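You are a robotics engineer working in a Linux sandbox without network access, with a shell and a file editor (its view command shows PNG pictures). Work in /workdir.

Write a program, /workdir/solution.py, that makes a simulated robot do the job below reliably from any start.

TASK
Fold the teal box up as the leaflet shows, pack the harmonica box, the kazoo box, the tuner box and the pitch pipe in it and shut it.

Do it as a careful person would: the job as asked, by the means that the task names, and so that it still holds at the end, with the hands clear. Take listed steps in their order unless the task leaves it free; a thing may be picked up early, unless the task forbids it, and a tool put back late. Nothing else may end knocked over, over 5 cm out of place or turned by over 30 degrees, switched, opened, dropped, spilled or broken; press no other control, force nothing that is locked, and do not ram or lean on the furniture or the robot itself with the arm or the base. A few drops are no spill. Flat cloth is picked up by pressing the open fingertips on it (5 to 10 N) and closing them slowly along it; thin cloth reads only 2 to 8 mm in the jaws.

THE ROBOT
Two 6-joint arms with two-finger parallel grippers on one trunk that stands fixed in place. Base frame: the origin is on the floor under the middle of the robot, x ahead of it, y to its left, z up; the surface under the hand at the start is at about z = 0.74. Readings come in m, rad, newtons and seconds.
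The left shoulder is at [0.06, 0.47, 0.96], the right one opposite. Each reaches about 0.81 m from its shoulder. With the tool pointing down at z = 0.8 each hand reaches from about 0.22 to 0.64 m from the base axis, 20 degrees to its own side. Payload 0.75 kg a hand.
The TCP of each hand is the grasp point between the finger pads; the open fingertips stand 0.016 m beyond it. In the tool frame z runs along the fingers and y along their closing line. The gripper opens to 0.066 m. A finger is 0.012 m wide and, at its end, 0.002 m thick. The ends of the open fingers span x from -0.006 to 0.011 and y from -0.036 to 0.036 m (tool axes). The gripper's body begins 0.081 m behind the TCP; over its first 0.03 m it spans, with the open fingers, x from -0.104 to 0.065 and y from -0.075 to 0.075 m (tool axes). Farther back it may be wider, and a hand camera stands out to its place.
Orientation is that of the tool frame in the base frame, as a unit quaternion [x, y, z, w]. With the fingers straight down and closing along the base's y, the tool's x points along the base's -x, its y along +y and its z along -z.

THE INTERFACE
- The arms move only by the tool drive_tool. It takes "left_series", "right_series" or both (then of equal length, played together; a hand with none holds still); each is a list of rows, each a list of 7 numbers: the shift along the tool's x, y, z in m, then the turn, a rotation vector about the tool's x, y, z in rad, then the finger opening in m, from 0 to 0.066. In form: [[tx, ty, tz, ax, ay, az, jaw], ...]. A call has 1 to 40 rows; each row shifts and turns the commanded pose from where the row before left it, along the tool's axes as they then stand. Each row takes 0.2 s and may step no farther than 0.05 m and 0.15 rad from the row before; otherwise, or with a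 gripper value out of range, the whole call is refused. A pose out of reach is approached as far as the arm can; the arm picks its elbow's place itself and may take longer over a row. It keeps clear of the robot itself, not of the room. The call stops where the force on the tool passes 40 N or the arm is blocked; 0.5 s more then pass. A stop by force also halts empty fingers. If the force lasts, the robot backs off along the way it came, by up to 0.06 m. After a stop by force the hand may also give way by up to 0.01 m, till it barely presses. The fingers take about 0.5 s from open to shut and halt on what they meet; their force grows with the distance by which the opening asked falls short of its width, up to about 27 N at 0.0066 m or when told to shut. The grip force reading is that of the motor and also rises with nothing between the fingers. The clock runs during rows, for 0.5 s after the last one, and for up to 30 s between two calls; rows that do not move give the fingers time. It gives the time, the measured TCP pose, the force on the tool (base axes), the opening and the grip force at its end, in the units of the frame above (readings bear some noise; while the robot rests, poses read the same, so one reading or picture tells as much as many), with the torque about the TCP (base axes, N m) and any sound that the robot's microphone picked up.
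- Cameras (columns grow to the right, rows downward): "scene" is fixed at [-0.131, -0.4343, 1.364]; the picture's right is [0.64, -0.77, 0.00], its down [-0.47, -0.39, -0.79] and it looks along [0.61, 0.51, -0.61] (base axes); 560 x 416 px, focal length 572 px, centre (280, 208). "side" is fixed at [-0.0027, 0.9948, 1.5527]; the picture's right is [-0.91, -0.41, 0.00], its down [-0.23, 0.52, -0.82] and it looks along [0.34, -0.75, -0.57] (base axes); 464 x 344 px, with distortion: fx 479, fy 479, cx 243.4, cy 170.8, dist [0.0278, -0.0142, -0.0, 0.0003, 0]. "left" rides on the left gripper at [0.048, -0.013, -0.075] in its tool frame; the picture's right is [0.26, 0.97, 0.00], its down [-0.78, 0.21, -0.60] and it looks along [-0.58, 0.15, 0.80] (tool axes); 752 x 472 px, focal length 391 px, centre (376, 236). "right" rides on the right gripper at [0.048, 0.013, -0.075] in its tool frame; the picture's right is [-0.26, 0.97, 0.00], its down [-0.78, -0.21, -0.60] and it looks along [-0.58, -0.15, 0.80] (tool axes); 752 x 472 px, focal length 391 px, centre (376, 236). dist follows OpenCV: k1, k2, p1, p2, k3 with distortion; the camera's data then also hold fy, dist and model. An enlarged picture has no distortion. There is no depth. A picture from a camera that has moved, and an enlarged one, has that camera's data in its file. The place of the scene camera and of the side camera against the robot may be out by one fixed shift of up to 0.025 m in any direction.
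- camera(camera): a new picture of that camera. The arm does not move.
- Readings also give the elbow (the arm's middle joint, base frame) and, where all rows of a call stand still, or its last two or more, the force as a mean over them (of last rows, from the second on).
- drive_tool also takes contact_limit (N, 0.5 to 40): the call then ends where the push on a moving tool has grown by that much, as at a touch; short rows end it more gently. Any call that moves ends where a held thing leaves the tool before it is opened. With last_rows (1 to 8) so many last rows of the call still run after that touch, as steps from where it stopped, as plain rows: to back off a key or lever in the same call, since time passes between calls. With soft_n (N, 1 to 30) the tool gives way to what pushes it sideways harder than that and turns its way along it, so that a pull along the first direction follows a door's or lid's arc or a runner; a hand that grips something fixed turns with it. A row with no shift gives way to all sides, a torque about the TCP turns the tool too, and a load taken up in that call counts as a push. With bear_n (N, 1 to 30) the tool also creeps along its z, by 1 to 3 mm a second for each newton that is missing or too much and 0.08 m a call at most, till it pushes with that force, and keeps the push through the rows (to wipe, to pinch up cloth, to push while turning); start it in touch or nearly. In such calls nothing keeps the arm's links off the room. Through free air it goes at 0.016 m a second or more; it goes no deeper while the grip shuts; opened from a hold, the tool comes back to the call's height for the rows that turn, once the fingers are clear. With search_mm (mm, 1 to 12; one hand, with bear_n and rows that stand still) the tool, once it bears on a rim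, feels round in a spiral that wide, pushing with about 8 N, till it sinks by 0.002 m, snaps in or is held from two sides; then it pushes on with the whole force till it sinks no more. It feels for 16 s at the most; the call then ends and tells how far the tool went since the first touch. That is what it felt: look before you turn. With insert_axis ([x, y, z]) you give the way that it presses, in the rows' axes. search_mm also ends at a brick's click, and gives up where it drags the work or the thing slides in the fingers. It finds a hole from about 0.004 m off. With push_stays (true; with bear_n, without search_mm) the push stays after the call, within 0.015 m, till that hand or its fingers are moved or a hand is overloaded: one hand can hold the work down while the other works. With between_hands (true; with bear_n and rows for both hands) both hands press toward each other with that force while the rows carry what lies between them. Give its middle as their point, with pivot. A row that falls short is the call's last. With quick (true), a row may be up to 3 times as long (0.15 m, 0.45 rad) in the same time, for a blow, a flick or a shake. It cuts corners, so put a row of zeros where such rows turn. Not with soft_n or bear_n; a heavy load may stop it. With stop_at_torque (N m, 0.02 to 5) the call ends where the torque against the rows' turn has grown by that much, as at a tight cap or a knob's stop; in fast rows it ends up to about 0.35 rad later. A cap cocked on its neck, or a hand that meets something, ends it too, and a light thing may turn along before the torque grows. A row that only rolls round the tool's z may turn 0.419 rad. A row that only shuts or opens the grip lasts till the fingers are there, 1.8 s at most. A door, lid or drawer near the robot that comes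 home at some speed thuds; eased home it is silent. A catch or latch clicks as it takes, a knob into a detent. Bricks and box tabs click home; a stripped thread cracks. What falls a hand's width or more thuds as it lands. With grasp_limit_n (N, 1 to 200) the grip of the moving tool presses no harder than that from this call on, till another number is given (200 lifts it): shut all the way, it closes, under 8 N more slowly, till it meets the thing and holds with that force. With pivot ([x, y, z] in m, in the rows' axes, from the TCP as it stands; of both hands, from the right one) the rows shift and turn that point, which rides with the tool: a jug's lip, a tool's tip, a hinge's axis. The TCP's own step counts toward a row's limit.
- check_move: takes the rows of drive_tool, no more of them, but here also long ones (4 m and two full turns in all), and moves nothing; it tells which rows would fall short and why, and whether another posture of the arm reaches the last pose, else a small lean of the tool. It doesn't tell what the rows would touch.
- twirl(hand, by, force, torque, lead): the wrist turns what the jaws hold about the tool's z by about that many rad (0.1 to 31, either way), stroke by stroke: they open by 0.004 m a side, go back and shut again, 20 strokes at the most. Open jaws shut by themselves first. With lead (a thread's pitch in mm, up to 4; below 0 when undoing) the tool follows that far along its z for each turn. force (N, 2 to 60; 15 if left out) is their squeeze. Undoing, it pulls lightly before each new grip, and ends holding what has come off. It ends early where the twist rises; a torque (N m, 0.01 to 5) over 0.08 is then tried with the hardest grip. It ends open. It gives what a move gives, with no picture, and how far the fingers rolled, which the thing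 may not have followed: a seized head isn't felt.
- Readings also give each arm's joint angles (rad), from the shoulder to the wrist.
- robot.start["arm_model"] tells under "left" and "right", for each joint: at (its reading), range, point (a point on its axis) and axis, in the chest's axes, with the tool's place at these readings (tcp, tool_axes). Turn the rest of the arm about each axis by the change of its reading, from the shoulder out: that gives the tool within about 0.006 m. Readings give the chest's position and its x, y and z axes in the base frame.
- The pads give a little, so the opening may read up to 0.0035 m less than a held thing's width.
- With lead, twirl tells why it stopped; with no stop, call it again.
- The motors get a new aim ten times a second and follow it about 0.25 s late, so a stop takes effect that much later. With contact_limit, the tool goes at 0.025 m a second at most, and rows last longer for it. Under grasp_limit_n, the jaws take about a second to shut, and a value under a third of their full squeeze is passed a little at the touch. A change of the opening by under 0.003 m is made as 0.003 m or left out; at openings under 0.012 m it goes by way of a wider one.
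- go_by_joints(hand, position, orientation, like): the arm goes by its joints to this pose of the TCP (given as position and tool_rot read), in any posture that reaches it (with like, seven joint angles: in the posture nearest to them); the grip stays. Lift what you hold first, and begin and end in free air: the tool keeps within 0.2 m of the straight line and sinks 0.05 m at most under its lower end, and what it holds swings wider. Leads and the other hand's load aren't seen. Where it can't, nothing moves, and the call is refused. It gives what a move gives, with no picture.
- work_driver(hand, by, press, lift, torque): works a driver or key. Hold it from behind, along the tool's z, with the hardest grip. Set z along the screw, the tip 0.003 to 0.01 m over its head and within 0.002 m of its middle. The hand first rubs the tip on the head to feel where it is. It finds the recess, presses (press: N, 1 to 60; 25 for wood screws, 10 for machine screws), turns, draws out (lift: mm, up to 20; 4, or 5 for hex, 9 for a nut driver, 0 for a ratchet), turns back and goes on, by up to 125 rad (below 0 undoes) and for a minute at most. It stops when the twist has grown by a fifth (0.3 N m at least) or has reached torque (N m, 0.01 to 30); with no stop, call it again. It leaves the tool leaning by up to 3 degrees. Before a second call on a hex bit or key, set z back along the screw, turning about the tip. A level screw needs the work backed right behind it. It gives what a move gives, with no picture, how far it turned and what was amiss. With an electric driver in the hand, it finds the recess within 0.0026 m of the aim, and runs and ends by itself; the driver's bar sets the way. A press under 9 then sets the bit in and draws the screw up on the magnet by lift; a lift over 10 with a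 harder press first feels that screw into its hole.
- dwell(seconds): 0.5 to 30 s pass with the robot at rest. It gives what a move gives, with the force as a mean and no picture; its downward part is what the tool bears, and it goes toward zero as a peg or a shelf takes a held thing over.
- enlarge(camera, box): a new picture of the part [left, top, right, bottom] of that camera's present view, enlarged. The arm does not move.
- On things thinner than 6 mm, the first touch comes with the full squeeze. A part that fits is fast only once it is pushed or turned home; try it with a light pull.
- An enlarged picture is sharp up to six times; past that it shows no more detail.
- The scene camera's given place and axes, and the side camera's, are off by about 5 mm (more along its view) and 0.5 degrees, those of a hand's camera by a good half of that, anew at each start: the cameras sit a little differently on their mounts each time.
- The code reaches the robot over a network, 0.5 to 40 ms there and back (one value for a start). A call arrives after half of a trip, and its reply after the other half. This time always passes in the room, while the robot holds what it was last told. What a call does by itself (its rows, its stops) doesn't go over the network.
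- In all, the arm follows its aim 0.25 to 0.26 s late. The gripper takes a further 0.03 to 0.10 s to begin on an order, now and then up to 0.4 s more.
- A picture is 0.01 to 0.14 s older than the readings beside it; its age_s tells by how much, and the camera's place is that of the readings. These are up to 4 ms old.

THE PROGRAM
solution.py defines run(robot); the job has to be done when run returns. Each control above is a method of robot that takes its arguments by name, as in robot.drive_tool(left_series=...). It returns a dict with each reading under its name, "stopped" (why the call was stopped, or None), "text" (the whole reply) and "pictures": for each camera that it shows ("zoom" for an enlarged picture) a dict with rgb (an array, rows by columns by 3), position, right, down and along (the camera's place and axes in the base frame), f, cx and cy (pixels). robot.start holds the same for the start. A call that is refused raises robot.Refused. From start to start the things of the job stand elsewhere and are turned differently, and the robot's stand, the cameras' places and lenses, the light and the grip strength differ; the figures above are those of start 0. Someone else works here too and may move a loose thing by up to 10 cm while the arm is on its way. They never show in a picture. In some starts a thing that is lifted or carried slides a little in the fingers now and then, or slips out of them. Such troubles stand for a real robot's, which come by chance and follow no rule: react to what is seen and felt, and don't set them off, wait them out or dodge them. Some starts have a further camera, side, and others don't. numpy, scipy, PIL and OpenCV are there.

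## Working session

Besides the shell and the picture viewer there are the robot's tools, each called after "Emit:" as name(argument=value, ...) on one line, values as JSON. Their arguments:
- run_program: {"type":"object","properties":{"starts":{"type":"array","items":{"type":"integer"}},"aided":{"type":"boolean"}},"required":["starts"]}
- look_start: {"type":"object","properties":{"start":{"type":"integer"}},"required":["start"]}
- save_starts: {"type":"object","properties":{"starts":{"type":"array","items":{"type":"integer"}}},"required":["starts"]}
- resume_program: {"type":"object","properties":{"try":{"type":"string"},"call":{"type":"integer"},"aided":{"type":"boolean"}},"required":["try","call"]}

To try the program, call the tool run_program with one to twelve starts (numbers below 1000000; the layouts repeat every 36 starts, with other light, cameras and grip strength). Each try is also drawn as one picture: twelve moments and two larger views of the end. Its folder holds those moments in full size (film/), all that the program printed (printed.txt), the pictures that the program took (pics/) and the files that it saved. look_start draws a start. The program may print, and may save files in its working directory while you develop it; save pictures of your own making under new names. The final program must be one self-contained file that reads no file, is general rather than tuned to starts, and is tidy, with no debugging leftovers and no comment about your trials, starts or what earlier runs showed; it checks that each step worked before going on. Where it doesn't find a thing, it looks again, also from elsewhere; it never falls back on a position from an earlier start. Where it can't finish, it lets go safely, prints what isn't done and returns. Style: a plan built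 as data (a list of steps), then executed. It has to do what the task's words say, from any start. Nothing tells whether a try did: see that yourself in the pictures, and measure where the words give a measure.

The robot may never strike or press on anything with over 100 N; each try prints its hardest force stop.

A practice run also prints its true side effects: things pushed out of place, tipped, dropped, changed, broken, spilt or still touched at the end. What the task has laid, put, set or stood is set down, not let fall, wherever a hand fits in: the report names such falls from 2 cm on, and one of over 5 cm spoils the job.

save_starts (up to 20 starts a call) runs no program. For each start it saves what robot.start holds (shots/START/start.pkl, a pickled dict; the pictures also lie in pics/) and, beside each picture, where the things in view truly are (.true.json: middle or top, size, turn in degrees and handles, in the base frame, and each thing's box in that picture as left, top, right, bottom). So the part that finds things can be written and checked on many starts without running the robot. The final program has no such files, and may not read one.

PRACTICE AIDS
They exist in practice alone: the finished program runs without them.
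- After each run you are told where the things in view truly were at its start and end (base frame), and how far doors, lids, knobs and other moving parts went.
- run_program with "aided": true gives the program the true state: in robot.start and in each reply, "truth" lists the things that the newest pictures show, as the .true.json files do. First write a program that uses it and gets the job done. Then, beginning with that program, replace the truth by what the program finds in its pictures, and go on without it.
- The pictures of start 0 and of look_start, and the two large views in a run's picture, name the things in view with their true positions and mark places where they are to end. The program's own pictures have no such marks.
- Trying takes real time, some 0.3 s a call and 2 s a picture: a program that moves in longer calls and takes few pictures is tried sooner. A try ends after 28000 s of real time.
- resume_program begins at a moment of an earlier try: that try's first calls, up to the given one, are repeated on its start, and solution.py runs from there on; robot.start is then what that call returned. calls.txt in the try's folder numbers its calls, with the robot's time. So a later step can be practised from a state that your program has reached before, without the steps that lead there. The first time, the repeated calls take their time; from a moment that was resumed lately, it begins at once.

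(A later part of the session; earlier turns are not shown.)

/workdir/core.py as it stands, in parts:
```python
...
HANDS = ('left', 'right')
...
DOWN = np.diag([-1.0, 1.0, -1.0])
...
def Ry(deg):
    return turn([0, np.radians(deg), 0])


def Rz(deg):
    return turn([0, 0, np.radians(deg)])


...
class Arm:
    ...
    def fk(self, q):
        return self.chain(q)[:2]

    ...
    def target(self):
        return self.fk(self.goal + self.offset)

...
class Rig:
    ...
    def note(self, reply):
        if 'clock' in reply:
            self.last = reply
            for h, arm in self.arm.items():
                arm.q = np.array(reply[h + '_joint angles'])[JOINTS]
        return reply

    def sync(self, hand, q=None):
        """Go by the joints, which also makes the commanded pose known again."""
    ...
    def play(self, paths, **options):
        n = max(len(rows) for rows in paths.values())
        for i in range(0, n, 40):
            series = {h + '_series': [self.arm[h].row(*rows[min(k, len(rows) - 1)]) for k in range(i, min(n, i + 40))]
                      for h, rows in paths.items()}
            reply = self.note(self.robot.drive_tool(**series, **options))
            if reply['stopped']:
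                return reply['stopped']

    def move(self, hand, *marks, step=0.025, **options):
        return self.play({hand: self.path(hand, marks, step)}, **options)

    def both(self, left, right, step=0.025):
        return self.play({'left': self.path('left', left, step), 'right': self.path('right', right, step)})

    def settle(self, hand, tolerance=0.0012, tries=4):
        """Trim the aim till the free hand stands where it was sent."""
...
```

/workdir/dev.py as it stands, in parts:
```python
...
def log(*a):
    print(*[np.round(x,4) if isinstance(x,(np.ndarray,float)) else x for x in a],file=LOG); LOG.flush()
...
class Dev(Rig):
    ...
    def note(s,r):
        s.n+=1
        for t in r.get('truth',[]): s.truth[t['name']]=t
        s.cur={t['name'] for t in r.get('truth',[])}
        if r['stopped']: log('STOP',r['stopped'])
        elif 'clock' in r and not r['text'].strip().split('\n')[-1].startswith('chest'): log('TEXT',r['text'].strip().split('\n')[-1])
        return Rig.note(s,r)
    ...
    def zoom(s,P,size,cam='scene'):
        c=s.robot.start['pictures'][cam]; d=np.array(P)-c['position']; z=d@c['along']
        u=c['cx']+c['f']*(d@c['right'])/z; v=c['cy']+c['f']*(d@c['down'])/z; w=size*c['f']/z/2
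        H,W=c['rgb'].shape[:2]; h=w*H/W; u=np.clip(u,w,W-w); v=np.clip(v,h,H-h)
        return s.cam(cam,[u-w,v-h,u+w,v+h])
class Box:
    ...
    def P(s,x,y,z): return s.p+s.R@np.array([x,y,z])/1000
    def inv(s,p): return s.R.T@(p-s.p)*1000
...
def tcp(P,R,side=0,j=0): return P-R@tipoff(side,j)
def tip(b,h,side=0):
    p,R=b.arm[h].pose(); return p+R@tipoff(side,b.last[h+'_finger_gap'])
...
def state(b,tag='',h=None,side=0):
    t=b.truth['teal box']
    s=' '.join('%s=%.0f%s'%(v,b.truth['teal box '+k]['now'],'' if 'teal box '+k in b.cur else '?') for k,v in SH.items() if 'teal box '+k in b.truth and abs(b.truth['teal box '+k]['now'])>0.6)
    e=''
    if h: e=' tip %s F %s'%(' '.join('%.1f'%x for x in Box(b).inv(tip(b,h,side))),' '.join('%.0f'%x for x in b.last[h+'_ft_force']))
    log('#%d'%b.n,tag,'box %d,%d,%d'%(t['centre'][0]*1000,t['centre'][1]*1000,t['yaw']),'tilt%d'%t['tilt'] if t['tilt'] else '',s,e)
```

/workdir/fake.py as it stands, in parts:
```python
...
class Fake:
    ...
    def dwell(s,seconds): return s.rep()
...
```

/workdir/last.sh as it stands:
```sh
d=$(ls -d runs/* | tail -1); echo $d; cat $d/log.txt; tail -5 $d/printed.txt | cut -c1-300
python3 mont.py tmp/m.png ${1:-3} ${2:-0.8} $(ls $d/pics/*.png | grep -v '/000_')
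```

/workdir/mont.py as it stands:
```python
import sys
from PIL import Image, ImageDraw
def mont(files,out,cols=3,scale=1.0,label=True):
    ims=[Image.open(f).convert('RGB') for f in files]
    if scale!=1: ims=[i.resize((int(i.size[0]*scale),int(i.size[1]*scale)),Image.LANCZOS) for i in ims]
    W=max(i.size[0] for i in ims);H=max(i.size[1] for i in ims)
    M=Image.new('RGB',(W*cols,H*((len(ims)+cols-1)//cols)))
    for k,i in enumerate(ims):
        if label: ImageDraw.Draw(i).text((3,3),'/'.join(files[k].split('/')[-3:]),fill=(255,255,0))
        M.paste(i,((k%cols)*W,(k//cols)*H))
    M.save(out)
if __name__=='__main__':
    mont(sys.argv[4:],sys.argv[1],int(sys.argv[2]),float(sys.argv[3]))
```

Emit:
run_program(starts=[2], aided=true)

```text
start 2: the program ran to its end; ended at 39 s after 31 calls; force stops 0; side effects: none; picture: runs/013_start2/film.png
truly, at the start (base frame, m): teal box middle [0.399, 0.106, 0.741], turned 19.0 degrees; harmonica box middle [0.383, -0.19, 0.759], turned -88.0 degrees; teal box inside top [0.398, 0.107, 0.743], turned 19.0 degrees; kazoo box middle [0.456, -0.186, 0.759], turned -85.0 degrees; tuner box middle [0.309, -0.195, 0.759], turned -91.0 degrees; pitch pipe middle [0.533, -0.181, 0.757], turned -86.0 degrees; goods board middle [0.423, -0.188, 0.744], turned -86.0 degrees; teal box left side middle [0.285, 0.066, 0.741], turned to 0.0 degrees (shut 90.0, open 0.0); teal box left front ear middle [0.318, -0.031, 0.741], turned to -0.0 degrees (shut 90.0, open 0.0); teal box left back ear middle [0.252, 0.161, 0.741], turned to 0.0 degrees (shut 90.0, open 0.0); teal box inner wall middle [0.449, -0.041, 0.741], turned to -0.0 degrees (shut 90.0, open 0.0); teal box front wall middle [0.432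, 0.01, 0.741], turned to -0.0 degrees (shut 90.0, open 0.0); teal box wall top middle [0.441, -0.016, 0.741], turned to -0.0 degrees (shut 90.0, open 0.0); teal box back wall middle [0.366, 0.201, 0.741], turned to -0.0 degrees (shut 90.0, open 0.0); teal box left lid wing middle [0.229, 0.258, 0.741], turned to 0.0 degrees (shut 90.0, open 0.0); teal box lid middle [0.334, 0.291, 0.741], turned to 0.0 degrees (shut 90.0, open 0.0)
truly, at the end (base frame, m): teal box middle [0.397, 0.105, 0.741], turned 19.0 degrees; harmonica box middle [0.383, -0.19, 0.759], turned -88.0 degrees; teal box inside top [0.396, 0.106, 0.743], turned 19.0 degrees; kazoo box middle [0.456, -0.186, 0.759], turned -85.0 degrees; tuner box middle [0.309, -0.195, 0.759], turned -91.0 degrees; pitch pipe middle [0.533, -0.181, 0.757], turned -86.0 degrees; teal box left side middle [0.283, 0.066, 0.746], turned to 11.8 degrees (shut 90.0, open 0.0); teal box left front ear middle [0.317, -0.031, 0.746], turned to -0.0 degrees (shut 90.0, open 0.0); teal box left back ear middle [0.251, 0.161, 0.746], turned to 0.1 degrees (shut 90.0, open 0.0); teal box front wall middle [0.43, 0.009, 0.742], turned to 0.0 degrees (shut 90.0, open 0.0); teal box back wall middle [0.364, 0.2, 0.742], turned to 0.1 degrees (shut 90.0, open 0.0); teal box wall top middle [0.439, -0.017, 0.742], turned to -0.0 degrees (shut 90.0, open 0.0); teal box inner wall middle [0.447, -0.042, 0.742], turned to -0.0 degrees (shut 90.0, open 0.0); teal box left lid wing middle [0.228, 0.257, 0.742], turned to 0.0 degrees (shut 90.0, open 0.0); teal box lid middle [0.333, 0.29, 0.742], turned to -0.1 degrees (shut 90.0, open 0.0); teal box right side middle [0.511, 0.144, 0.741], turned to -0.0 degrees (shut 90.0, open 0.0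)
truly, parts that move: teal box left side turns from 90 (shut) to 0 (open) degrees: 0 at the start, 0 to 33.9 on the way, 11.8 at the end; teal box left front ear turns from 90 (shut) to 0 (open) degrees: -0 at the start, -0 to -0 on the way, -0 at the end; teal box left back ear turns from 90 (shut) to 0 (open) degrees: 0 at the start, 0 to 0.1 on the way, 0.1 at the end; teal box inner wall turns from 90 (shut) to 0 (open) degrees: -0 at the start, -0 to -0 on the way, -0 at the end; teal box front wall turns from 90 (shut) to 0 (open) degrees: -0 at the start, -0 to -0 on the way, 0 at the end; teal box wall top turns from 90 (shut) to 0 (open) degrees: -0 at the start, -0 to -0 on the way, -0 at the end; teal box back wall turns from 90 (shut) to 0 (open) degrees: -0 at the start, -0 to 0.1 on the way, 0.1 at the end; teal box left lid wing turns from 90 (shut) to 0 (open) degrees: 0 at the start, 0 to 0 on the way, 0 at the end
```

```bash
cd /workdir; sh last.sh 3 0.7
```

```text
runs/013_start2
#8 above box 399,106,19    tip -150.6 -2.0 11.3 F -6 10 3
      pivot [-84.7  -1.7  14.9] gap 66.0 grip 0.0 [-0.22 -0.06  0.  ]
#9 down box 399,106,19    tip -150.8 -2.1 0.7 F -4 7 33
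      pivot [-85.4  -2.2   4.1] gap 65.5 grip 0.1 [-0.36  0.86 -0.15]
#11 close box 397,105,19    tip -149.1 -1.5 0.1 F -7 9 33
      pivot [-94.9  -2.    2.8] gap 56.5 grip 5.2 [-0.25  0.19 -0.05]
#14 roll 1 box 397,105,19  LS=1  tip -144.5 -1.5 2.1 F 6 -9 19
      pivot [-94.7  -2.3   3.2] gap 52.0 grip 3.3 [ 0.41 -0.6  -0.12]
#15 roll -1 box 397,105,19  LS=3  tip -144.4 -1.9 4.1 F -4 2 28
      pivot [-94.9  -2.7   3.4] gap 51.7 grip 6.4 [ 0.24 -1.03 -0.09]
#16 roll -3 box 397,105,19  LS=5  tip -144.3 -1.2 5.7 F -4 5 26
      pivot [-94.9  -2.1   3.5] gap 51.7 grip 6.9 [ 0.08 -0.91 -0.09]
#17 roll -6 box 397,105,19  LS=9  tip -144.0 -1.3 8.3 F -5 6 27
      pivot [-94.9  -2.3   3.4] gap 51.5 grip 6.2 [ 0.12 -0.94 -0.07]
#20 roll -9 box 397,105,19  LS=12  tip -143.9 -1.0 11.2 F -6 7 30
      pivot [-95.2  -1.9   3.4] gap 51.5 grip 6.2 [ 0.14 -0.99 -0.06]
#21 roll -13 box 397,105,19  LS=16  tip -142.7 -0.6 14.2 F -4 4 29
      pivot [-95.   -1.4   3.1] gap 51.2 grip 6.7 [ 0.19 -1.03 -0.09]
#22 roll -18 box 397,105,19  LS=21  tip -141.2 -0.8 18.3 F -7 7 29
      pivot [-94.7  -1.7   3.2] gap 51.0 grip 6.5 [ 0.22 -0.97 -0.03]
#25 roll -24 box 397,105,19  LS=28  tip -139.0 -1.1 23.6 F -1 2 30
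      pivot [-94.8  -2.    3.8] gap 50.5 grip 6.2 [ 0.28 -0.9  -0.05]
#26 roll -30 box 397,105,19  LS=34  tip -135.7 -0.4 27.8 F -8 8 30
      pivot [-94.2  -1.3   3.6] gap 50.0 grip 7.2 [ 0.2  -0.88 -0.06]
#29 open box 397,105,19  LS=12  tip -147.9 -1.4 36.8 F -7 6 8
      pivot [-94.3  -1.6   3.9] gap 64.8 grip 0.0 [ 0.1  -0.32  0.16]
#30 up box 397,105,19  LS=12  tip -142.4 0.1 116.1 F 0 -1 -7
      pivot [-87.3  -0.   83.3] gap 66.0 grip 0.0 [-0.19 -0.08  0.1 ]
#31 10s box 397,105,19  LS=12 
```

```bash
cd /workdir
cat > exp.py <<'EOF'
def run(robot):
    b=Dev(robot); B=Box(b)
    for h in HANDS: b.sync(h)
    b.move('left',(B.P(-90,100,200),B.R@Rz(-90)@DOWN,0.066))
    RR=lambda t:B.R@Ry(-t)@Rz(-90)@DOWN
    gap=lambda:b.last['left_finger_gap']
    def st(tag):
        state(b,tag,'left',-1); log('      pivot',np.round(B.inv(tip(b,'left',1)),1),'gap %.1f grip %.1f'%(gap()*1000,b.last['left_grip_force']))
    T=lambda x,z,t,j=0.066:(tcp(B.P(x,0,z),RR(t),1,j),RR(t),j)
    b.move('left',T(-83,50,2),T(-83,14,2)); b.settle('left')
    b.move('left',T(-83,4,2),(None,None,None,[0,0,-18]),step=0.004); st('down')
    p=b.arm['left'].target()[0]
    b.move('left',(p,None,0.06),(p,None,0.054),(p,),(p,),grasp_limit_n=8); st('close')
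    x=B.inv(tip(b,'left',1))[0]
    for t in (0,-3,-9,-20,-30,-40,-50):
        g=gap(); P,R,_=T(x,4,t,g)
        b.move('left',(P,R,max(0,g-0.006)),step=0.008); st('roll %d'%t)
    b.zoom(B.P(-100,0,30),0.25)
    b.move('left',T(x,4,-50),(None,),(None,)); st('open')
    b.move('left',T(x,4,10)); st('back'); b.zoom(B.P(-100,0,30),0.25)
    for j in (0.05,0.04,0.03,0.02):
        b.move('left',T(x,4,10,j),(None,)); st('close')
    b.move('left',T(x,4,0,0.02),(None,None,None,[0,0,0]),T(x+8,4,0,0.03),(None,None,None,[0,0,-15])); st('shift')
    x+=8
    for t,j in ((0,0.012),(-15,0.012),(-25,0.012),(-35,0.012),(-45,0.012)):
        b.move('left',T(x,4,t,0.03),T(x,4,t,j),(None,),(None,)); st('fold %d'%t)
        if t==-35: b.zoom(B.P(-100,0,30),0.25)
        b.move('left',T(x,4,t,0.04),T(x,4,-5,0.04)); st('  rel')
    b.move('left',(None,None,None,[0,0,0]),(b.arm['left'].target()[0]+[0,0,0.08],)); st('up')
    b.note(robot.dwell(seconds=10)); state(b,'10s')
    b.note(robot.dwell(seconds=30)); state(b,'40s')
EOF
cat core.py dev.py exp.py > solution.py; python3 fake.py 2
```

```text
dry run ok
```

Emit:
run_program(starts=[2], aided=true)

```text
start 2: the program ran to its end; ended at 102 s after 40 calls; force stops 1, the hardest at 46 N; side effects: none; picture: runs/014_start2/film.png
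truly, at the start (base frame, m): teal box middle [0.399, 0.106, 0.741], turned 19.0 degrees; harmonica box middle [0.383, -0.19, 0.759], turned -88.0 degrees; teal box inside top [0.398, 0.107, 0.743], turned 19.0 degrees; kazoo box middle [0.456, -0.186, 0.759], turned -85.0 degrees; tuner box middle [0.309, -0.195, 0.759], turned -91.0 degrees; pitch pipe middle [0.533, -0.181, 0.757], turned -86.0 degrees; goods board middle [0.423, -0.188, 0.744], turned -86.0 degrees; teal box left side middle [0.285, 0.066, 0.741], turned to 0.0 degrees (shut 90.0, open 0.0); teal box left front ear middle [0.318, -0.031, 0.741], turned to -0.0 degrees (shut 90.0, open 0.0); teal box left back ear middle [0.252, 0.161, 0.741], turned to 0.0 degrees (shut 90.0, open 0.0); teal box inner wall middle [0.449, -0.041, 0.741], turned to -0.0 degrees (shut 90.0, open 0.0); teal box front wall middle [0.432, 0.01, 0.741], turned to -0.0 degrees (shut 90.0, open 0.0); teal box wall top middle [0.441, -0.016, 0.741], turned to -0.0 degrees (shut 90.0, open 0.0); teal box back wall middle [0.366, 0.201, 0.741], turned to -0.0 degrees (shut 90.0, open 0.0); teal box left lid wing middle [0.229, 0.258, 0.741], turned to 0.0 degrees (shut 90.0, open 0.0); teal box lid middle [0.334, 0.291, 0.741], turned to 0.0 degrees (shut 90.0, open 0.0)
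truly, at the end (base frame, m): teal box middle [0.404, 0.107, 0.741], turned 20.0 degrees; harmonica box middle [0.383, -0.19, 0.759], turned -88.0 degrees; teal box inside top [0.403, 0.108, 0.743], turned 20.0 degrees; kazoo box middle [0.456, -0.186, 0.759], turned -85.0 degrees; tuner box middle [0.309, -0.195, 0.759], turned -91.0 degrees; pitch pipe middle [0.533, -0.181, 0.757], turned -86.0 degrees; teal box left side middle [0.29, 0.066, 0.742], turned to 0.7 degrees (shut 90.0, open 0.0); teal box left front ear middle [0.325, -0.031, 0.742], turned to -0.0 degrees (shut 90.0, open 0.0); teal box left back ear middle [0.256, 0.16, 0.742], turned to 0.1 degrees (shut 90.0, open 0.0); teal box front wall middle [0.438, 0.012, 0.742], turned to 0.1 degrees (shut 90.0, open 0.0); teal box wall top middle [0.447, -0.014, 0.742], turned to 0.0 degrees (shut 90.0, open 0.0); teal box back wall middle [0.369, 0.201, 0.742], turned to 0.2 degrees (shut 90.0, open 0.0); teal box inner wall middle [0.456, -0.039, 0.742], turned to 0.0 degrees (shut 90.0, open 0.0); teal box right side middle [0.517, 0.148, 0.742], turned to 0.0 degrees (shut 90.0, open 0.0); teal box left lid wing middle [0.232, 0.256, 0.742], turned to 0.0 degrees (shut 90.0, open 0.0); teal box right front ear middle [0.552, 0.051, 0.742], turned to 0.1 degrees (shut 90.0, open 0.0)
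truly, parts that move: teal box left side turns from 90 (shut) to 0 (open) degrees: 0 at the start, 0 to 0.8 on the way, 0.7 at the end; teal box left front ear turns from 90 (shut) to 0 (open) degrees: -0 at the start, -0 to -0 on the way, -0 at the end; teal box left back ear turns from 90 (shut) to 0 (open) degrees: 0 at the start, 0 to 0.1 on the way, 0.1 at the end; teal box inner wall turns from 90 (shut) to 0 (open) degrees: -0 at the start, -0 to -0 on the way, 0 at the end; teal box front wall turns from 90 (shut) to 0 (open) degrees: -0 at the start, -0 to 0.1 on the way, 0.1 at the end; teal box wall top turns from 90 (shut) to 0 (open) degrees: -0 at the start, -0 to -0 on the way, 0 at the end; teal box back wall turns from 90 (shut) to 0 (open) degrees: -0 at the start, -0 to 0.2 on the way, 0.2 at the end; teal box left lid wing turns from 90 (shut) to 0 (open) degrees: 0 at the start, 0 to 0 on the way, 0 at the end
```

```bash
cd /workdir; sh last.sh 3 0.9
```

```text
runs/014_start2
#9 down box 399,106,19    tip -148.5 0.9 0.8 F -0 -0 35
      pivot [-82.6   1.1   3.4] gap 66.0 grip 0.0
#10 close box 398,105,19    tip -146.7 2.0 0.3 F -0 -0 35
      pivot [-82.6   1.5   3. ] gap 65.5 grip 6.6
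#11 roll 0 box 398,105,19  LS=1  tip -143.6 1.8 2.6 F -7 9 33
      pivot [-82.4   1.1   3.1] gap 62.5 grip 6.0
#12 roll -3 box 398,105,19  LS=1  tip -137.1 2.7 5.3 F -5 10 30
      pivot [-82.5   1.9   2.6] gap 56.0 grip 0.1
#13 roll -9 box 398,105,19  LS=1  tip -129.7 2.6 10.1 F -6 10 31
      pivot [-82.5   1.8   2.8] gap 49.0 grip 0.0
#14 roll -20 box 398,105,19  LS=1  tip -119.8 2.8 16.4 F -8 11 31
      pivot [-82.8   1.9   3.1] gap 40.5 grip 0.0
#15 roll -30 box 398,105,19  LS=1  tip -110.3 2.2 20.2 F -8 10 31
      pivot [-82.2   1.7   3.5] gap 33.8 grip 0.1
#16 roll -40 box 398,105,19  LS=1  tip -99.3 2.6 18.7 F -8 9 30
      pivot [-81.9   2.2   3.6] gap 24.0 grip 0.0
#17 roll -50 box 398,105,19  LS=1  tip -89.6 3.0 12.8 F -10 10 30
      pivot [-82.1   2.7   2.6] gap 13.5 grip 0.0
#19 open box 398,105,19  LS=1  tip -122.0 2.3 50.3 F 9 -7 15
      pivot [-81.6   2.6   3.1] gap 63.0 grip 0.2
STOP stopped in row 11 (left hand): the force on the tool passed its limit at 46 N (the readings are from after the stop); the commanded pose is now the measured one
#20 back box 398,105,19  LS=1  tip -147.7 0.8 1.2 F -3 7 1
      pivot [-83.5   0.6   9. ] gap 66.0 grip 0.1
TEXT stops so far: 1, the hardest at 46 N
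#22 close box 404,107,20  LS=1  tip -137.0 -1.0 6.3 F -2 5 -1
      pivot [-78.7  -3.6  12.4] gap 53.5 grip 0.4
TEXT stops so far: 1, the hardest at 46 N
#23 close box 404,107,20  LS=1  tip -127.1 -1.0 7.4 F -2 4 -3
      pivot [-80.   -3.6  12.2] gap 42.3 grip 0.1
TEXT stops so far: 1, the hardest at 46 N
#24 close box 404,107,20  LS=1  tip -117.7 -0.6 9.2 F 1 -3 -2
      pivot [-82.3  -3.   12.6] gap 30.5 grip 0.1
TEXT stops so far: 1, the hardest at 46 N
#25 close box 404,107,20  LS=1  tip -109.4 -0.4 10.8 F -4 6 -2
      pivot [-82.9  -2.8  13.1] gap 21.5 grip 0.1
TEXT stops so far: 1, the hardest at 46 N
#26 shift box 404,107,20  LS=1  tip -107.4 -7.9 22.4 F -1 0 3
      pivot [-71.8 -10.4  20.7] gap 30.5 grip 0.0
TEXT stops so far: 1, the hardest at 46 N
#27 fold 0 box 404,107,20  LS=1  tip -94.1 -3.5 17.7 F -1 1 2
      pivot [-73.8  -5.8  16.8] gap 15.2 grip 0.1
TEXT stops so far: 1, the hardest at 46 N
#28   rel box 404,107,20  LS=1  tip -119.3 -3.1 23.4 F -7 10 3
      pivot [-74.1  -6.1  17.8] gap 40.5 grip 0.1
TEXT stops so far: 1, the hardest at 46 N
#29 fold -15 box 404,107,20  LS=1  tip -92.5 -5.9 22.4 F -5 6 3
      pivot [-68.8  -8.5  16.4] gap 19.5 grip 0.0
TEXT stops so far: 1, the hardest at 46 N
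#30   rel box 404,107,20  LS=1  tip -118.5 -4.3 22.9 F 7 -10 -7
      pivot [-74.3  -7.   17.3] gap 39.5 grip 0.2
TEXT stops so far: 1, the hardest at 46 N
#31 fold -25 box 404,107,20  LS=1  tip -88.6 -6.5 20.6 F -5 4 3
      pivot [-70.5  -9.   13.9] gap 14.5 grip 0.1
TEXT stops so far: 1, the hardest at 46 N
#32   rel box 404,107,20  LS=1  tip -120.1 -4.4 23.3 F 10 -13 -8
      pivot [-75.9  -7.3  17.5] gap 39.5 grip 0.1
TEXT stops so far: 1, the hardest at 46 N
#33 fold -35 box 404,107,20  LS=1  tip -86.8 -6.4 21.4 F -12 11 4
      pivot [-70.   -8.9  12.7] gap 14.5 grip 0.1
TEXT stops so far: 1, the hardest at 46 N
#35   rel box 403,107,20  LS=1  tip -118.1 -5.8 23.9 F 10 -13 -8
      pivot [-74.8  -8.4  18.2] gap 39.5 grip 0.0
TEXT stops so far: 1, the hardest at 46 N
#36 fold -45 box 403,107,20  LS=1  tip -83.3 -9.4 21.2 F -10 8 4
      pivot [-68.9 -11.6  10.6] gap 14.7 grip 0.1
TEXT stops so far: 1, the hardest at 46 N
#37   rel box 404,107,20  LS=1  tip -120.0 -5.0 24.3 F 10 -13 -7
      pivot [-75.4  -8.   18.5] gap 39.8 grip 0.1
TEXT stops so far: 1, the hardest at 46 N
#38 up box 404,107,20  LS=1  tip -109.8 -12.6 127.2 F 1 -2 -7
      pivot [-65.  -15.4 122. ] gap 39.8 grip 0.0
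TEXT stops so far: 1, the hardest at 46 N
#39 10s box 404,107,20  LS=1 
TEXT stops so far: 1, the hardest at 46 N
#40 40s box 404,107,20  LS=1 
```

```bash
cd /workdir; python3 - <<'EOF'
s=open('core.py').read()
s=s.replace("""            if reply['stopped']:
                return reply['stopped']
""","""            if reply['stopped']:
                for h in paths:
                    arm = self.arm[h]
                    arm.aim, arm.goal, arm.trim, arm.push = arm.fk(arm.q), arm.q.copy(), np.zeros(6), np.zeros(3)
                return reply['stopped']
""")
open('core.py','w').write(s)
s=open('dev.py').read()
s=s.replace("startswith('chest')","startswith(('chest','stops so far'))")
open('dev.py','w').write(s)
EOF
cat > exp.py <<'EOF'
def run(robot):
    b=Dev(robot); B=Box(b)
    for h in HANDS: b.sync(h)
    b.move('left',(B.P(-90,100,200),B.R@Rz(-90)@DOWN,0.066))
    RR=lambda t:B.R@Ry(-t)@Rz(-90)@DOWN
    gap=lambda:b.last['left_finger_gap']
    tq=lambda:np.array(b.last['left_ft_torque'])@B.R[:,1]
    def st(tag):
        state(b,tag,'left',-1); log('      pivot',np.round(B.inv(tip(b,'left',1)),1),'gap %.1f grip %.1f tq %.2f'%(gap()*1000,b.last['left_grip_force'],tq()))
    T=lambda x,z,t,j=0.066,c=None:(tcp(B.P(x,0,z),RR(t),1,j),RR(t),j if c is None else c)
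    x=-84; t=3.5
    b.move('left',T(x,50,t),T(x,14,t)); b.settle('left')
    b.move('left',T(x,4,t),(None,None,None,[0,0,-15]),step=0.004); st('down')
    while tq()>-0.05 and t>-1:
        t-=0.5; b.move('left',T(x,4,t)); st('bal %.1f'%t)
    b.move('left',*[T(x,4,t,0.066,0.054)]*3,grasp_limit_n=10); st('close')
    b.move('left',*[T(x,4,t-k*0.25,gap(),0.05) for k in range(1,9)]); st('slow'); t-=2
    b.move('left',*[T(x,4,t-k*0.5,gap(),0.05) for k in range(1,9)]); st('slow')
    if gap()<0.053: return
    for t in (-12,-25,-38,-50):
        g=gap(); b.move('left',T(x,4,t,g,g-0.012),step=0.008); st('roll %d'%t)
    b.zoom(B.P(-100,0,30),0.25)
    b.move('left',T(x,4,-50),(None,),(None,)); st('open')
    for rep,ts in enumerate(((-10,-20,-30,-40),(-10,-20,-30,-35),(-10,-30,-40),(-10,-30,-50))):
        b.move('left',T(x,4,-30),T(x,4,-15),T(x,4,-2)); st('back')
        for k in range(12):
            g=gap(); b.move('left',T(x,4,-2,max(0,g-0.006),max(0,g-0.009)),(None,),step=0.004)
            if b.last['left_grip_force']>4 or g<0.012: break
        st('touch')
        for t in ts:
            for k in range(3):
                g=gap(); b.move('left',T(x,4,t,g,max(0,g-0.009)),step=0.008)
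                if g-gap()<0.003: break
            st('roll %d'%t)
        b.zoom(B.P(-100,0,30),0.25)
        b.move('left',T(x,4,t,gap()),T(x,4,t),(None,),T(x,4,-25)); st('open')
    b.move('left',T(x,4,-5),(None,None,None,[0,0,0]),T(x,80,-5)); st('up')
    b.note(robot.dwell(seconds=10)); state(b,'10s')
    b.note(robot.dwell(seconds=30)); state(b,'40s')
EOF
cat core.py dev.py exp.py > solution.py; python3 fake.py 2
```

```text
dry run ok
```

Emit:
run_program(starts=[2], aided=true)

```text
start 2: the program ran to its end; ended at 126 s after 65 calls; force stops 1, the hardest at 46 N; side effects: none; picture: runs/015_start2/film.png
truly, at the start (base frame, m): teal box middle [0.399, 0.106, 0.741], turned 19.0 degrees; harmonica box middle [0.383, -0.19, 0.759], turned -88.0 degrees; teal box inside top [0.398, 0.107, 0.743], turned 19.0 degrees; kazoo box middle [0.456, -0.186, 0.759], turned -85.0 degrees; tuner box middle [0.309, -0.195, 0.759], turned -91.0 degrees; pitch pipe middle [0.533, -0.181, 0.757], turned -86.0 degrees; goods board middle [0.423, -0.188, 0.744], turned -86.0 degrees; teal box left side middle [0.285, 0.066, 0.741], turned to 0.0 degrees (shut 90.0, open 0.0); teal box left front ear middle [0.318, -0.031, 0.741], turned to -0.0 degrees (shut 90.0, open 0.0); teal box left back ear middle [0.252, 0.161, 0.741], turned to 0.0 degrees (shut 90.0, open 0.0); teal box inner wall middle [0.449, -0.041, 0.741], turned to -0.0 degrees (shut 90.0, open 0.0); teal box front wall middle [0.432, 0.01, 0.741], turned to -0.0 degrees (shut 90.0, open 0.0); teal box wall top middle [0.441, -0.016, 0.741], turned to -0.0 degrees (shut 90.0, open 0.0); teal box back wall middle [0.366, 0.201, 0.741], turned to -0.0 degrees (shut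 90.0, open 0.0); teal box left lid wing middle [0.229, 0.258, 0.741], turned to 0.0 degrees (shut 90.0, open 0.0); teal box lid middle [0.334, 0.291, 0.741], turned to 0.0 degrees (shut 90.0, open 0.0)
truly, at the end (base frame, m): teal box middle [0.431, 0.107, 0.741], turned 21.0 degrees; harmonica box middle [0.383, -0.19, 0.759], turned -88.0 degrees; teal box inside top [0.43, 0.109, 0.743], turned 21.0 degrees; kazoo box middle [0.456, -0.186, 0.759], turned -85.0 degrees; tuner box middle [0.309, -0.195, 0.759], turned -91.0 degrees; pitch pipe middle [0.533, -0.181, 0.757], turned -86.0 degrees; teal box left side middle [0.321, 0.065, 0.753], turned to 27.5 degrees (shut 90.0, open 0.0); teal box left back ear middle [0.285, 0.159, 0.753], turned to 0.1 degrees (shut 90.0, open 0.0); teal box left front ear middle [0.358, -0.031, 0.753], turned to -0.0 degrees (shut 90.0, open 0.0); teal box back wall middle [0.394, 0.201, 0.741], turned to 0.0 degrees (shut 90.0, open 0.0); teal box front wall middle [0.467, 0.013, 0.742], turned to 0.2 degrees (shut 90.0, open 0.0); teal box wall top middle [0.477, -0.012, 0.742], turned to -0.0 degrees (shut 90.0, open 0.0); teal box left lid wing middle [0.256, 0.254, 0.742], turned to 0.2 degrees (shut 90.0, open 0.0); teal box inner wall middle [0.487, -0.037, 0.742], turned to -0.0 degrees (shut 90.0, open 0.0); teal box lid middle [0.36, 0.291, 0.741], turned to -0.0 degrees (shut 90.0, open 0.0); teal box right side middle [0.543, 0.151, 0.742], turned to 0.1 degrees (shut 90.0, open 0.0)
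truly, parts that move: teal box left side turns from 90 (shut) to 0 (open) degrees: 0 at the start, 0 to 76.7 on the way, 27.5 at the end; teal box left front ear turns from 90 (shut) to 0 (open) degrees: -0 at the start, -0 to -0 on the way, -0 at the end; teal box left back ear turns from 90 (shut) to 0 (open) degrees: 0 at the start, 0 to 0.1 on the way, 0.1 at the end; teal box inner wall turns from 90 (shut) to 0 (open) degrees: -0 at the start, -0 to -0 on the way, -0 at the end; teal box front wall turns from 90 (shut) to 0 (open) degrees: -0 at the start, -0 to 0.2 on the way, 0.2 at the end; teal box wall top turns from 90 (shut) to 0 (open) degrees: -0 at the start, -0 to -0 on the way, -0 at the end; teal box back wall turns from 90 (shut) to 0 (open) degrees: -0 at the start, -0 to 0.2 on the way, 0 at the end; teal box left lid wing turns from 90 (shut) to 0 (open) degrees: 0 at the start, 0 to 0.2 on the way, 0.2 at the end
```

```bash
cd /workdir; sh last.sh 3 0.9
```

```text
runs/015_start2
#7 down box 399,106,19    tip -149.4 1.0 0.8 F -3 6 34
      pivot [-83.7   0.7   4.8] gap 65.8 grip 0.1 tq 0.98
#8 bal 3.0 box 399,106,19    tip -149.3 1.1 0.8 F -6 10 29
      pivot [-83.6   0.9   4. ] gap 65.8 grip 0.0 tq 0.74
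#9 bal 2.5 box 399,106,19    tip -149.1 1.7 0.8 F -7 11 29
      pivot [-83.4   1.6   3.5] gap 65.8 grip 0.1 tq -0.20
#10 close box 398,105,19    tip -144.7 1.8 0.8 F -2 1 28
      pivot [-85.    0.8   3.4] gap 61.0 grip 8.4 tq -0.69
#11 slow box 398,105,19  LS=2  tip -144.4 1.5 2.7 F -7 9 29
      pivot [-84.7   0.6   3.5] gap 61.0 grip 8.4 tq -1.08
#12 slow box 398,105,19  LS=7  tip -143.7 2.5 6.1 F -4 5 28
      pivot [-84.3   1.7   2.9] gap 60.7 grip 8.8 tq -1.06
#13 roll -12 box 398,105,19  LS=18  tip -141.9 2.4 14.8 F -7 9 30
      pivot [-84.4   1.4   2.9] gap 60.0 grip 8.3 tq -1.20
#14 roll -25 box 398,105,19  LS=35  tip -136.2 2.3 27.6 F -11 12 30
      pivot [-84.5   1.4   3.3] gap 58.3 grip 8.3 tq -0.88
#15 roll -38 box 398,105,19  LS=50  tip -126.9 2.9 37.1 F -12 12 30
      pivot [-85.2   1.9   4.1] gap 54.2 grip 6.4 tq -0.55
#16 roll -50 box 398,105,19  LS=53  tip -124.9 2.8 37.9 F -15 11 31
      pivot [-97.6   1.9   3.8] gap 44.5 grip 9.1 tq -0.39
#18 open box 399,105,19  LS=23  tip -136.1 1.3 50.2 F 4 -7 13
      pivot [-96.1   0.6   3.1] gap 62.0 grip 0.1 tq 0.42
#19 back box 400,105,19  LS=23  tip -161.9 1.8 5.9 F 2 -11 12
      pivot [-96.9  -0.3   3. ] gap 64.5 grip 0.2 tq -0.23
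#22 touch box 400,105,19  LS=23  tip -140.5 1.4 4.4 F -7 3 28
      pivot [-96.9  -0.7   2.8] gap 43.0 grip 8.6 tq -0.47
#23 roll -10 box 400,105,19  LS=31  tip -139.0 2.1 10.1 F -11 8 27
      pivot [-96.    0.1   2.6] gap 43.0 grip 8.6 tq -0.68
#24 roll -20 box 400,105,19  LS=42  tip -136.3 1.7 18.0 F -14 10 28
      pivot [-95.9  -0.2   3.3] gap 42.5 grip 8.9 tq -0.70
#25 roll -30 box 400,105,19  LS=52  tip -132.4 1.7 24.5 F -16 12 31
      pivot [-95.5  -0.3   3.4] gap 42.0 grip 8.9 tq -0.66
#26 roll -40 box 400,105,19  LS=63  tip -127.8 2.3 30.8 F -14 12 32
      pivot [-95.4   0.3   3.7] gap 41.8 grip 8.8 tq -0.54
STOP stopped in row 3 (left hand): the force on the tool passed its limit at 46 N (the readings are from after the stop); the commanded pose is now the measured one
#28 open box 402,104,19  LS=30  tip -142.6 2.5 43.4 F -9 8 4
      pivot [-96.2  -0.2   4.9] gap 58.7 grip 0.1 tq 0.01
#29 back box 404,104,20  LS=30  tip -149.1 0.0 12.3 F 8 -13 -7
      pivot [-79.1  -6.1  10.3] gap 66.0 grip 0.1 tq 0.14
#34 touch box 425,113,22  LS=29  tip -138.1 0.9 11.5 F -8 10 7
      pivot [-82.6  -8.4  10.9] gap 28.5 grip 5.2 tq -0.13
#35 roll -10 box 425,113,22  LS=38  tip -135.3 1.4 17.3 F -8 9 7
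      pivot [-82.   -7.6  13. ] gap 26.7 grip 8.2 tq -0.37
#36 roll -20 box 426,112,22  LS=49  tip -132.6 1.9 24.5 F -8 11 12
      pivot [-80.1  -8.3  15.7] gap 26.5 grip 9.1 tq -0.48
#37 roll -30 box 426,112,22  LS=59  tip -127.2 1.9 30.0 F -10 11 14
      pivot [-76.8  -8.2  17. ] gap 26.2 grip 8.9 tq -0.48
#38 roll -35 box 426,112,22  LS=64  tip -124.8 2.1 32.8 F -11 11 14
      pivot [-75.6  -7.9  18. ] gap 26.2 grip 8.5 tq -0.54
#40 open box 428,113,22  LS=31  tip -169.7 7.0 38.4 F 10 -11 -9
      pivot [-80.2  -5.5  10.9] gap 66.0 grip 0.2 tq 0.24
#41 back box 427,112,22  LS=29  tip -174.2 5.1 13.0 F 8 -13 -6
      pivot [-79.9  -7.2  10.9] gap 66.0 grip 0.0 tq 0.14
#46 touch box 428,109,22  LS=30  tip -137.2 5.3 12.8 F -8 10 6
      pivot [-81.9  -8.5  12.1] gap 27.0 grip 5.2 tq -0.24
#47 roll -10 box 429,109,22  LS=38  tip -136.3 6.0 17.6 F -10 11 10
      pivot [-80.9  -8.1  13.2] gap 26.5 grip 8.0 tq -0.35
#48 roll -30 box 429,109,22  LS=58  tip -127.7 5.9 29.9 F -10 12 14
      pivot [-75.4  -8.   16.8] gap 26.5 grip 8.7 tq -0.52
#49 roll -40 box 429,109,22  LS=68  tip -122.7 5.7 34.8 F -10 10 14
      pivot [-72.7  -7.9  17.6] gap 27.0 grip 10.1 tq -0.52
#51 open box 431,111,22  LS=26  tip -170.5 7.9 37.6 F 10 -13 -7
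      pivot [-79.3  -7.   10.4] gap 65.5 grip 0.0 tq 0.20
#52 back box 431,111,22  LS=26  tip -176.9 9.1 12.8 F 6 -11 -6
      pivot [-79.7  -5.7  10.7] gap 65.5 grip 0.1 tq 0.12
#57 touch box 430,108,21  LS=29  tip -138.0 5.3 12.0 F -9 11 6
      pivot [-80.7  -7.6  11.3] gap 27.5 grip 6.0 tq -0.06
#58 roll -10 box 431,107,21  LS=37  tip -136.2 5.9 17.9 F -8 9 9
      pivot [-79.5  -8.3  13.4] gap 26.7 grip 9.1 tq -0.39
#59 roll -30 box 431,107,22  LS=57  tip -128.0 9.0 29.3 F -10 12 13
      pivot [-74.5  -7.4  16.3] gap 26.7 grip 8.5 tq -0.50
#60 roll -50 box 431,107,22  LS=77  tip -116.2 8.8 38.8 F -8 10 14
      pivot [-68.3  -7.   18.4] gap 27.0 grip 10.0 tq -0.47
#62 open box 431,108,21  LS=28  tip -170.0 8.3 38.1 F 10 -11 -7
      pivot [-79.2  -6.7  10.7] gap 66.0 grip 0.0 tq 0.22
#63 up box 431,107,21  LS=28  tip -175.5 9.9 93.5 F 1 -1 -6
      pivot [-79.3  -5.8  88.1] gap 66.0 grip 0.0 tq 0.03
#64 10s box 431,107,21  LS=28 
#65 40s box 431,107,21  LS=28 
```

View /workdir/tmp/m.png

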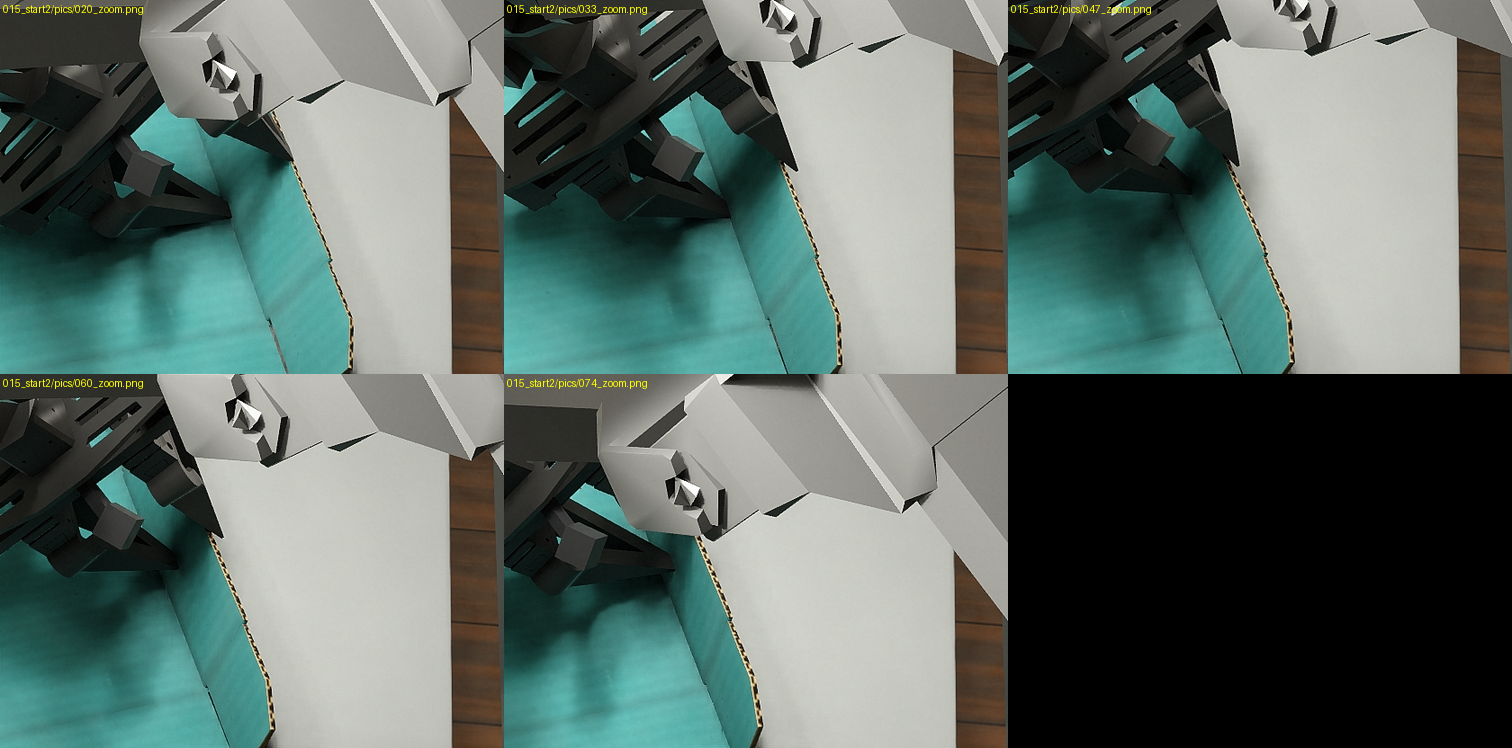

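```bash
cd /workdir; cat > exp.py <<'EOF'
def run(robot):
    b=Dev(robot); B=Box(b)
    for h in HANDS: b.sync(h)
    Rr=Rz(62)@Ry(-42)@DOWN
    b.both([(B.P(-90,100,200),B.R@Rz(-90)@DOWN,0.066)],[(B.P(0,-100,150),Rr,0.0)])
    b.move('right',(tcp(B.P(45,-55,18),Rr),)); b.settle('right')
    b.move('right',(tcp(B.P(45,-55,8),Rr),),(None,None,None,[0,0,-12]),step=0.004); state(b,'hold','right')
    RR=lambda t:B.R@Ry(-t)@Rz(-90)@DOWN
    gap=lambda:b.last['left_finger_gap']
    tq=lambda:np.array(b.last['left_ft_torque'])@B.R[:,1]
    def st(tag):
        state(b,tag,'left',-1); log('      pivot',np.round(B.inv(tip(b,'left',1)),1),'gap %.1f grip %.1f tq %.2f'%(gap()*1000,b.last['left_grip_force'],tq()))
    T=lambda x,z,t,j=0.066,c=None,s=1:(tcp(B.P(x,20,z),RR(t),s,j),RR(t),j if c is None else c)
    x=-84; t=3.5
    b.move('left',T(x,50,t),T(x,14,t)); b.settle('left')
    b.move('left',T(x,4,t),(None,None,None,[0,0,-12]),step=0.004); st('down')
    while tq()>-0.05 and t>-1:
        t-=0.5; b.move('left',T(x,4,t))
    b.move('left',*[T(x,4,t,0.066,0.054)]*3,grasp_limit_n=10); st('close')
    b.move('left',*[T(x,4,t-k*0.25,gap(),0.05) for k in range(1,9)]); t-=2
    b.move('left',*[T(x,4,t-k*0.5,gap(),0.05) for k in range(1,9)]); st('slow')
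    if gap()<0.053: return
    for t in (-12,-25,-35):
        g=gap(); b.move('left',T(x,4,t,g,g-0.009),step=0.008); st('roll %d'%t)
    b.move('left',T(x,4,t,g,g-0.009)+([0,0,0],),T(x,8,t,g),T(x,12,t),(None,),(None,)); st('open')
    b.move('left',T(-165,50,0,s=-1),T(-160,8,15,s=-1)); st('outside')
    def W(th,r=36):
        a=np.radians(th); return T(-96.5-r*np.cos(a)-2.5*np.sin(a),1.5+r*np.sin(a)-2.5*np.cos(a),15,s=-1)
    b.move('left',T(-140,8,15,s=-1),W(20),step=0.005); st('under')
    th0=20
    for th in (45,60,75,90,105,120,135,150):
        b.move('left',*[W(a) for a in np.arange(th0,th+1,5)],step=0.005); state(b,'push %d'%th,'left',-1)
        if th in(90,135): b.zoom(B.P(-100,0,30),0.25)
        if th==120: b.note(robot.dwell(seconds=10)); 
        th0=max(15,th*0.4)
        b.move('left',*[W(a) for a in np.arange(th,th0-1,-10)],step=0.01); state(b,'  rel','left',-1)
    b.move('left',T(-160,30,15,s=-1),T(-150,100,0,s=-1)); st('up')
    b.note(robot.dwell(seconds=10)); state(b,'10s')
    b.note(robot.dwell(seconds=30)); state(b,'40s')
EOF
cat core.py dev.py exp.py > solution.py; python3 fake.py 2
```

```text
dry run ok
```

Emit:
run_program(starts=[2], aided=true)

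```text
start 2: the program ran to its end; ended at 134 s after 49 calls; force stops 0; side effects: kit box is still touched; picture: runs/016_start2/film.png
truly, at the start (base frame, m): teal box middle [0.399, 0.106, 0.741], turned 19.0 degrees; harmonica box middle [0.383, -0.19, 0.759], turned -88.0 degrees; teal box inside top [0.398, 0.107, 0.743], turned 19.0 degrees; kazoo box middle [0.456, -0.186, 0.759], turned -85.0 degrees; tuner box middle [0.309, -0.195, 0.759], turned -91.0 degrees; pitch pipe middle [0.533, -0.181, 0.757], turned -86.0 degrees; goods board middle [0.423, -0.188, 0.744], turned -86.0 degrees; teal box left side middle [0.285, 0.066, 0.741], turned to 0.0 degrees (shut 90.0, open 0.0); teal box left front ear middle [0.318, -0.031, 0.741], turned to -0.0 degrees (shut 90.0, open 0.0); teal box left back ear middle [0.252, 0.161, 0.741], turned to 0.0 degrees (shut 90.0, open 0.0); teal box inner wall middle [0.449, -0.041, 0.741], turned to -0.0 degrees (shut 90.0, open 0.0); teal box front wall middle [0.432, 0.01, 0.741], turned to -0.0 degrees (shut 90.0, open 0.0); teal box wall top middle [0.441, -0.016, 0.741], turned to -0.0 degrees (shut 90.0, open 0.0); teal box back wall middle [0.366, 0.201, 0.741], turned to -0.0 degrees (shut 90.0, open 0.0); teal box left lid wing middle [0.229, 0.258, 0.741], turned to 0.0 degrees (shut 90.0, open 0.0); teal box lid middle [0.334, 0.291, 0.741], turned to 0.0 degrees (shut 90.0, open 0.0)
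truly, at the end (base frame, m): teal box middle [0.4, 0.107, 0.741], turned 19.0 degrees; harmonica box middle [0.383, -0.19, 0.759], turned -88.0 degrees; teal box inside top [0.399, 0.109, 0.743], turned 19.0 degrees; kazoo box middle [0.456, -0.186, 0.759], turned -85.0 degrees; tuner box middle [0.309, -0.195, 0.759], turned -91.0 degrees; pitch pipe middle [0.533, -0.181, 0.757], turned -86.0 degrees; teal box front wall middle [0.433, 0.012, 0.742], turned to 0.1 degrees (shut 90.0, open 0.0); teal box wall top middle [0.442, -0.014, 0.742], turned to -0.0 degrees (shut 90.0, open 0.0); teal box right front ear middle [0.547, 0.05, 0.742], turned to 0.0 degrees (shut 90.0, open 0.0); teal box inner wall middle [0.451, -0.039, 0.742], turned to -0.0 degrees (shut 90.0, open 0.0); teal box right side middle [0.513, 0.147, 0.742], turned to 0.1 degrees (shut 90.0, open 0.0); teal box left side middle [0.286, 0.067, 0.746], turned to 10.8 degrees (shut 90.0, open 0.0); teal box left front ear middle [0.32, -0.029, 0.746], turned to 0.0 degrees (shut 90.0, open 0.0); teal box left back ear middle [0.253, 0.162, 0.746], turned to 0.0 degrees (shut 90.0, open 0.0); teal box back wall middle [0.366, 0.202, 0.742], turned to 0.0 degrees (shut 90.0, open 0.0); teal box right back ear middle [0.48, 0.241, 0.742], turned to 0.1 degrees (shut 90.0, open 0.0)
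truly, parts that move: teal box left side turns from 90 (shut) to 0 (open) degrees: 0 at the start, 0 to 30.4 on the way, 10.8 at the end; teal box left front ear turns from 90 (shut) to 0 (open) degrees: -0 at the start, -0 to -0 on the way, 0 at the end; teal box left back ear turns from 90 (shut) to 0 (open) degrees: 0 at the start, 0 to 0.1 on the way, 0 at the end; teal box inner wall turns from 90 (shut) to 0 (open) degrees: -0 at the start, -0 to -0 on the way, -0 at the end; teal box front wall turns from 90 (shut) to 0 (open) degrees: -0 at the start, -0 to 0.1 on the way, 0.1 at the end; teal box wall top turns from 90 (shut) to 0 (open) degrees: -0 at the start, -0 to -0 on the way, -0 at the end; teal box back wall turns from 90 (shut) to 0 (open) degrees: -0 at the start, -0 to 0.1 on the way, 0 at the end; teal box left lid wing turns from 90 (shut) to 0 (open) degrees: 0 at the start, 0 to 0 on the way, -0 at the end
```

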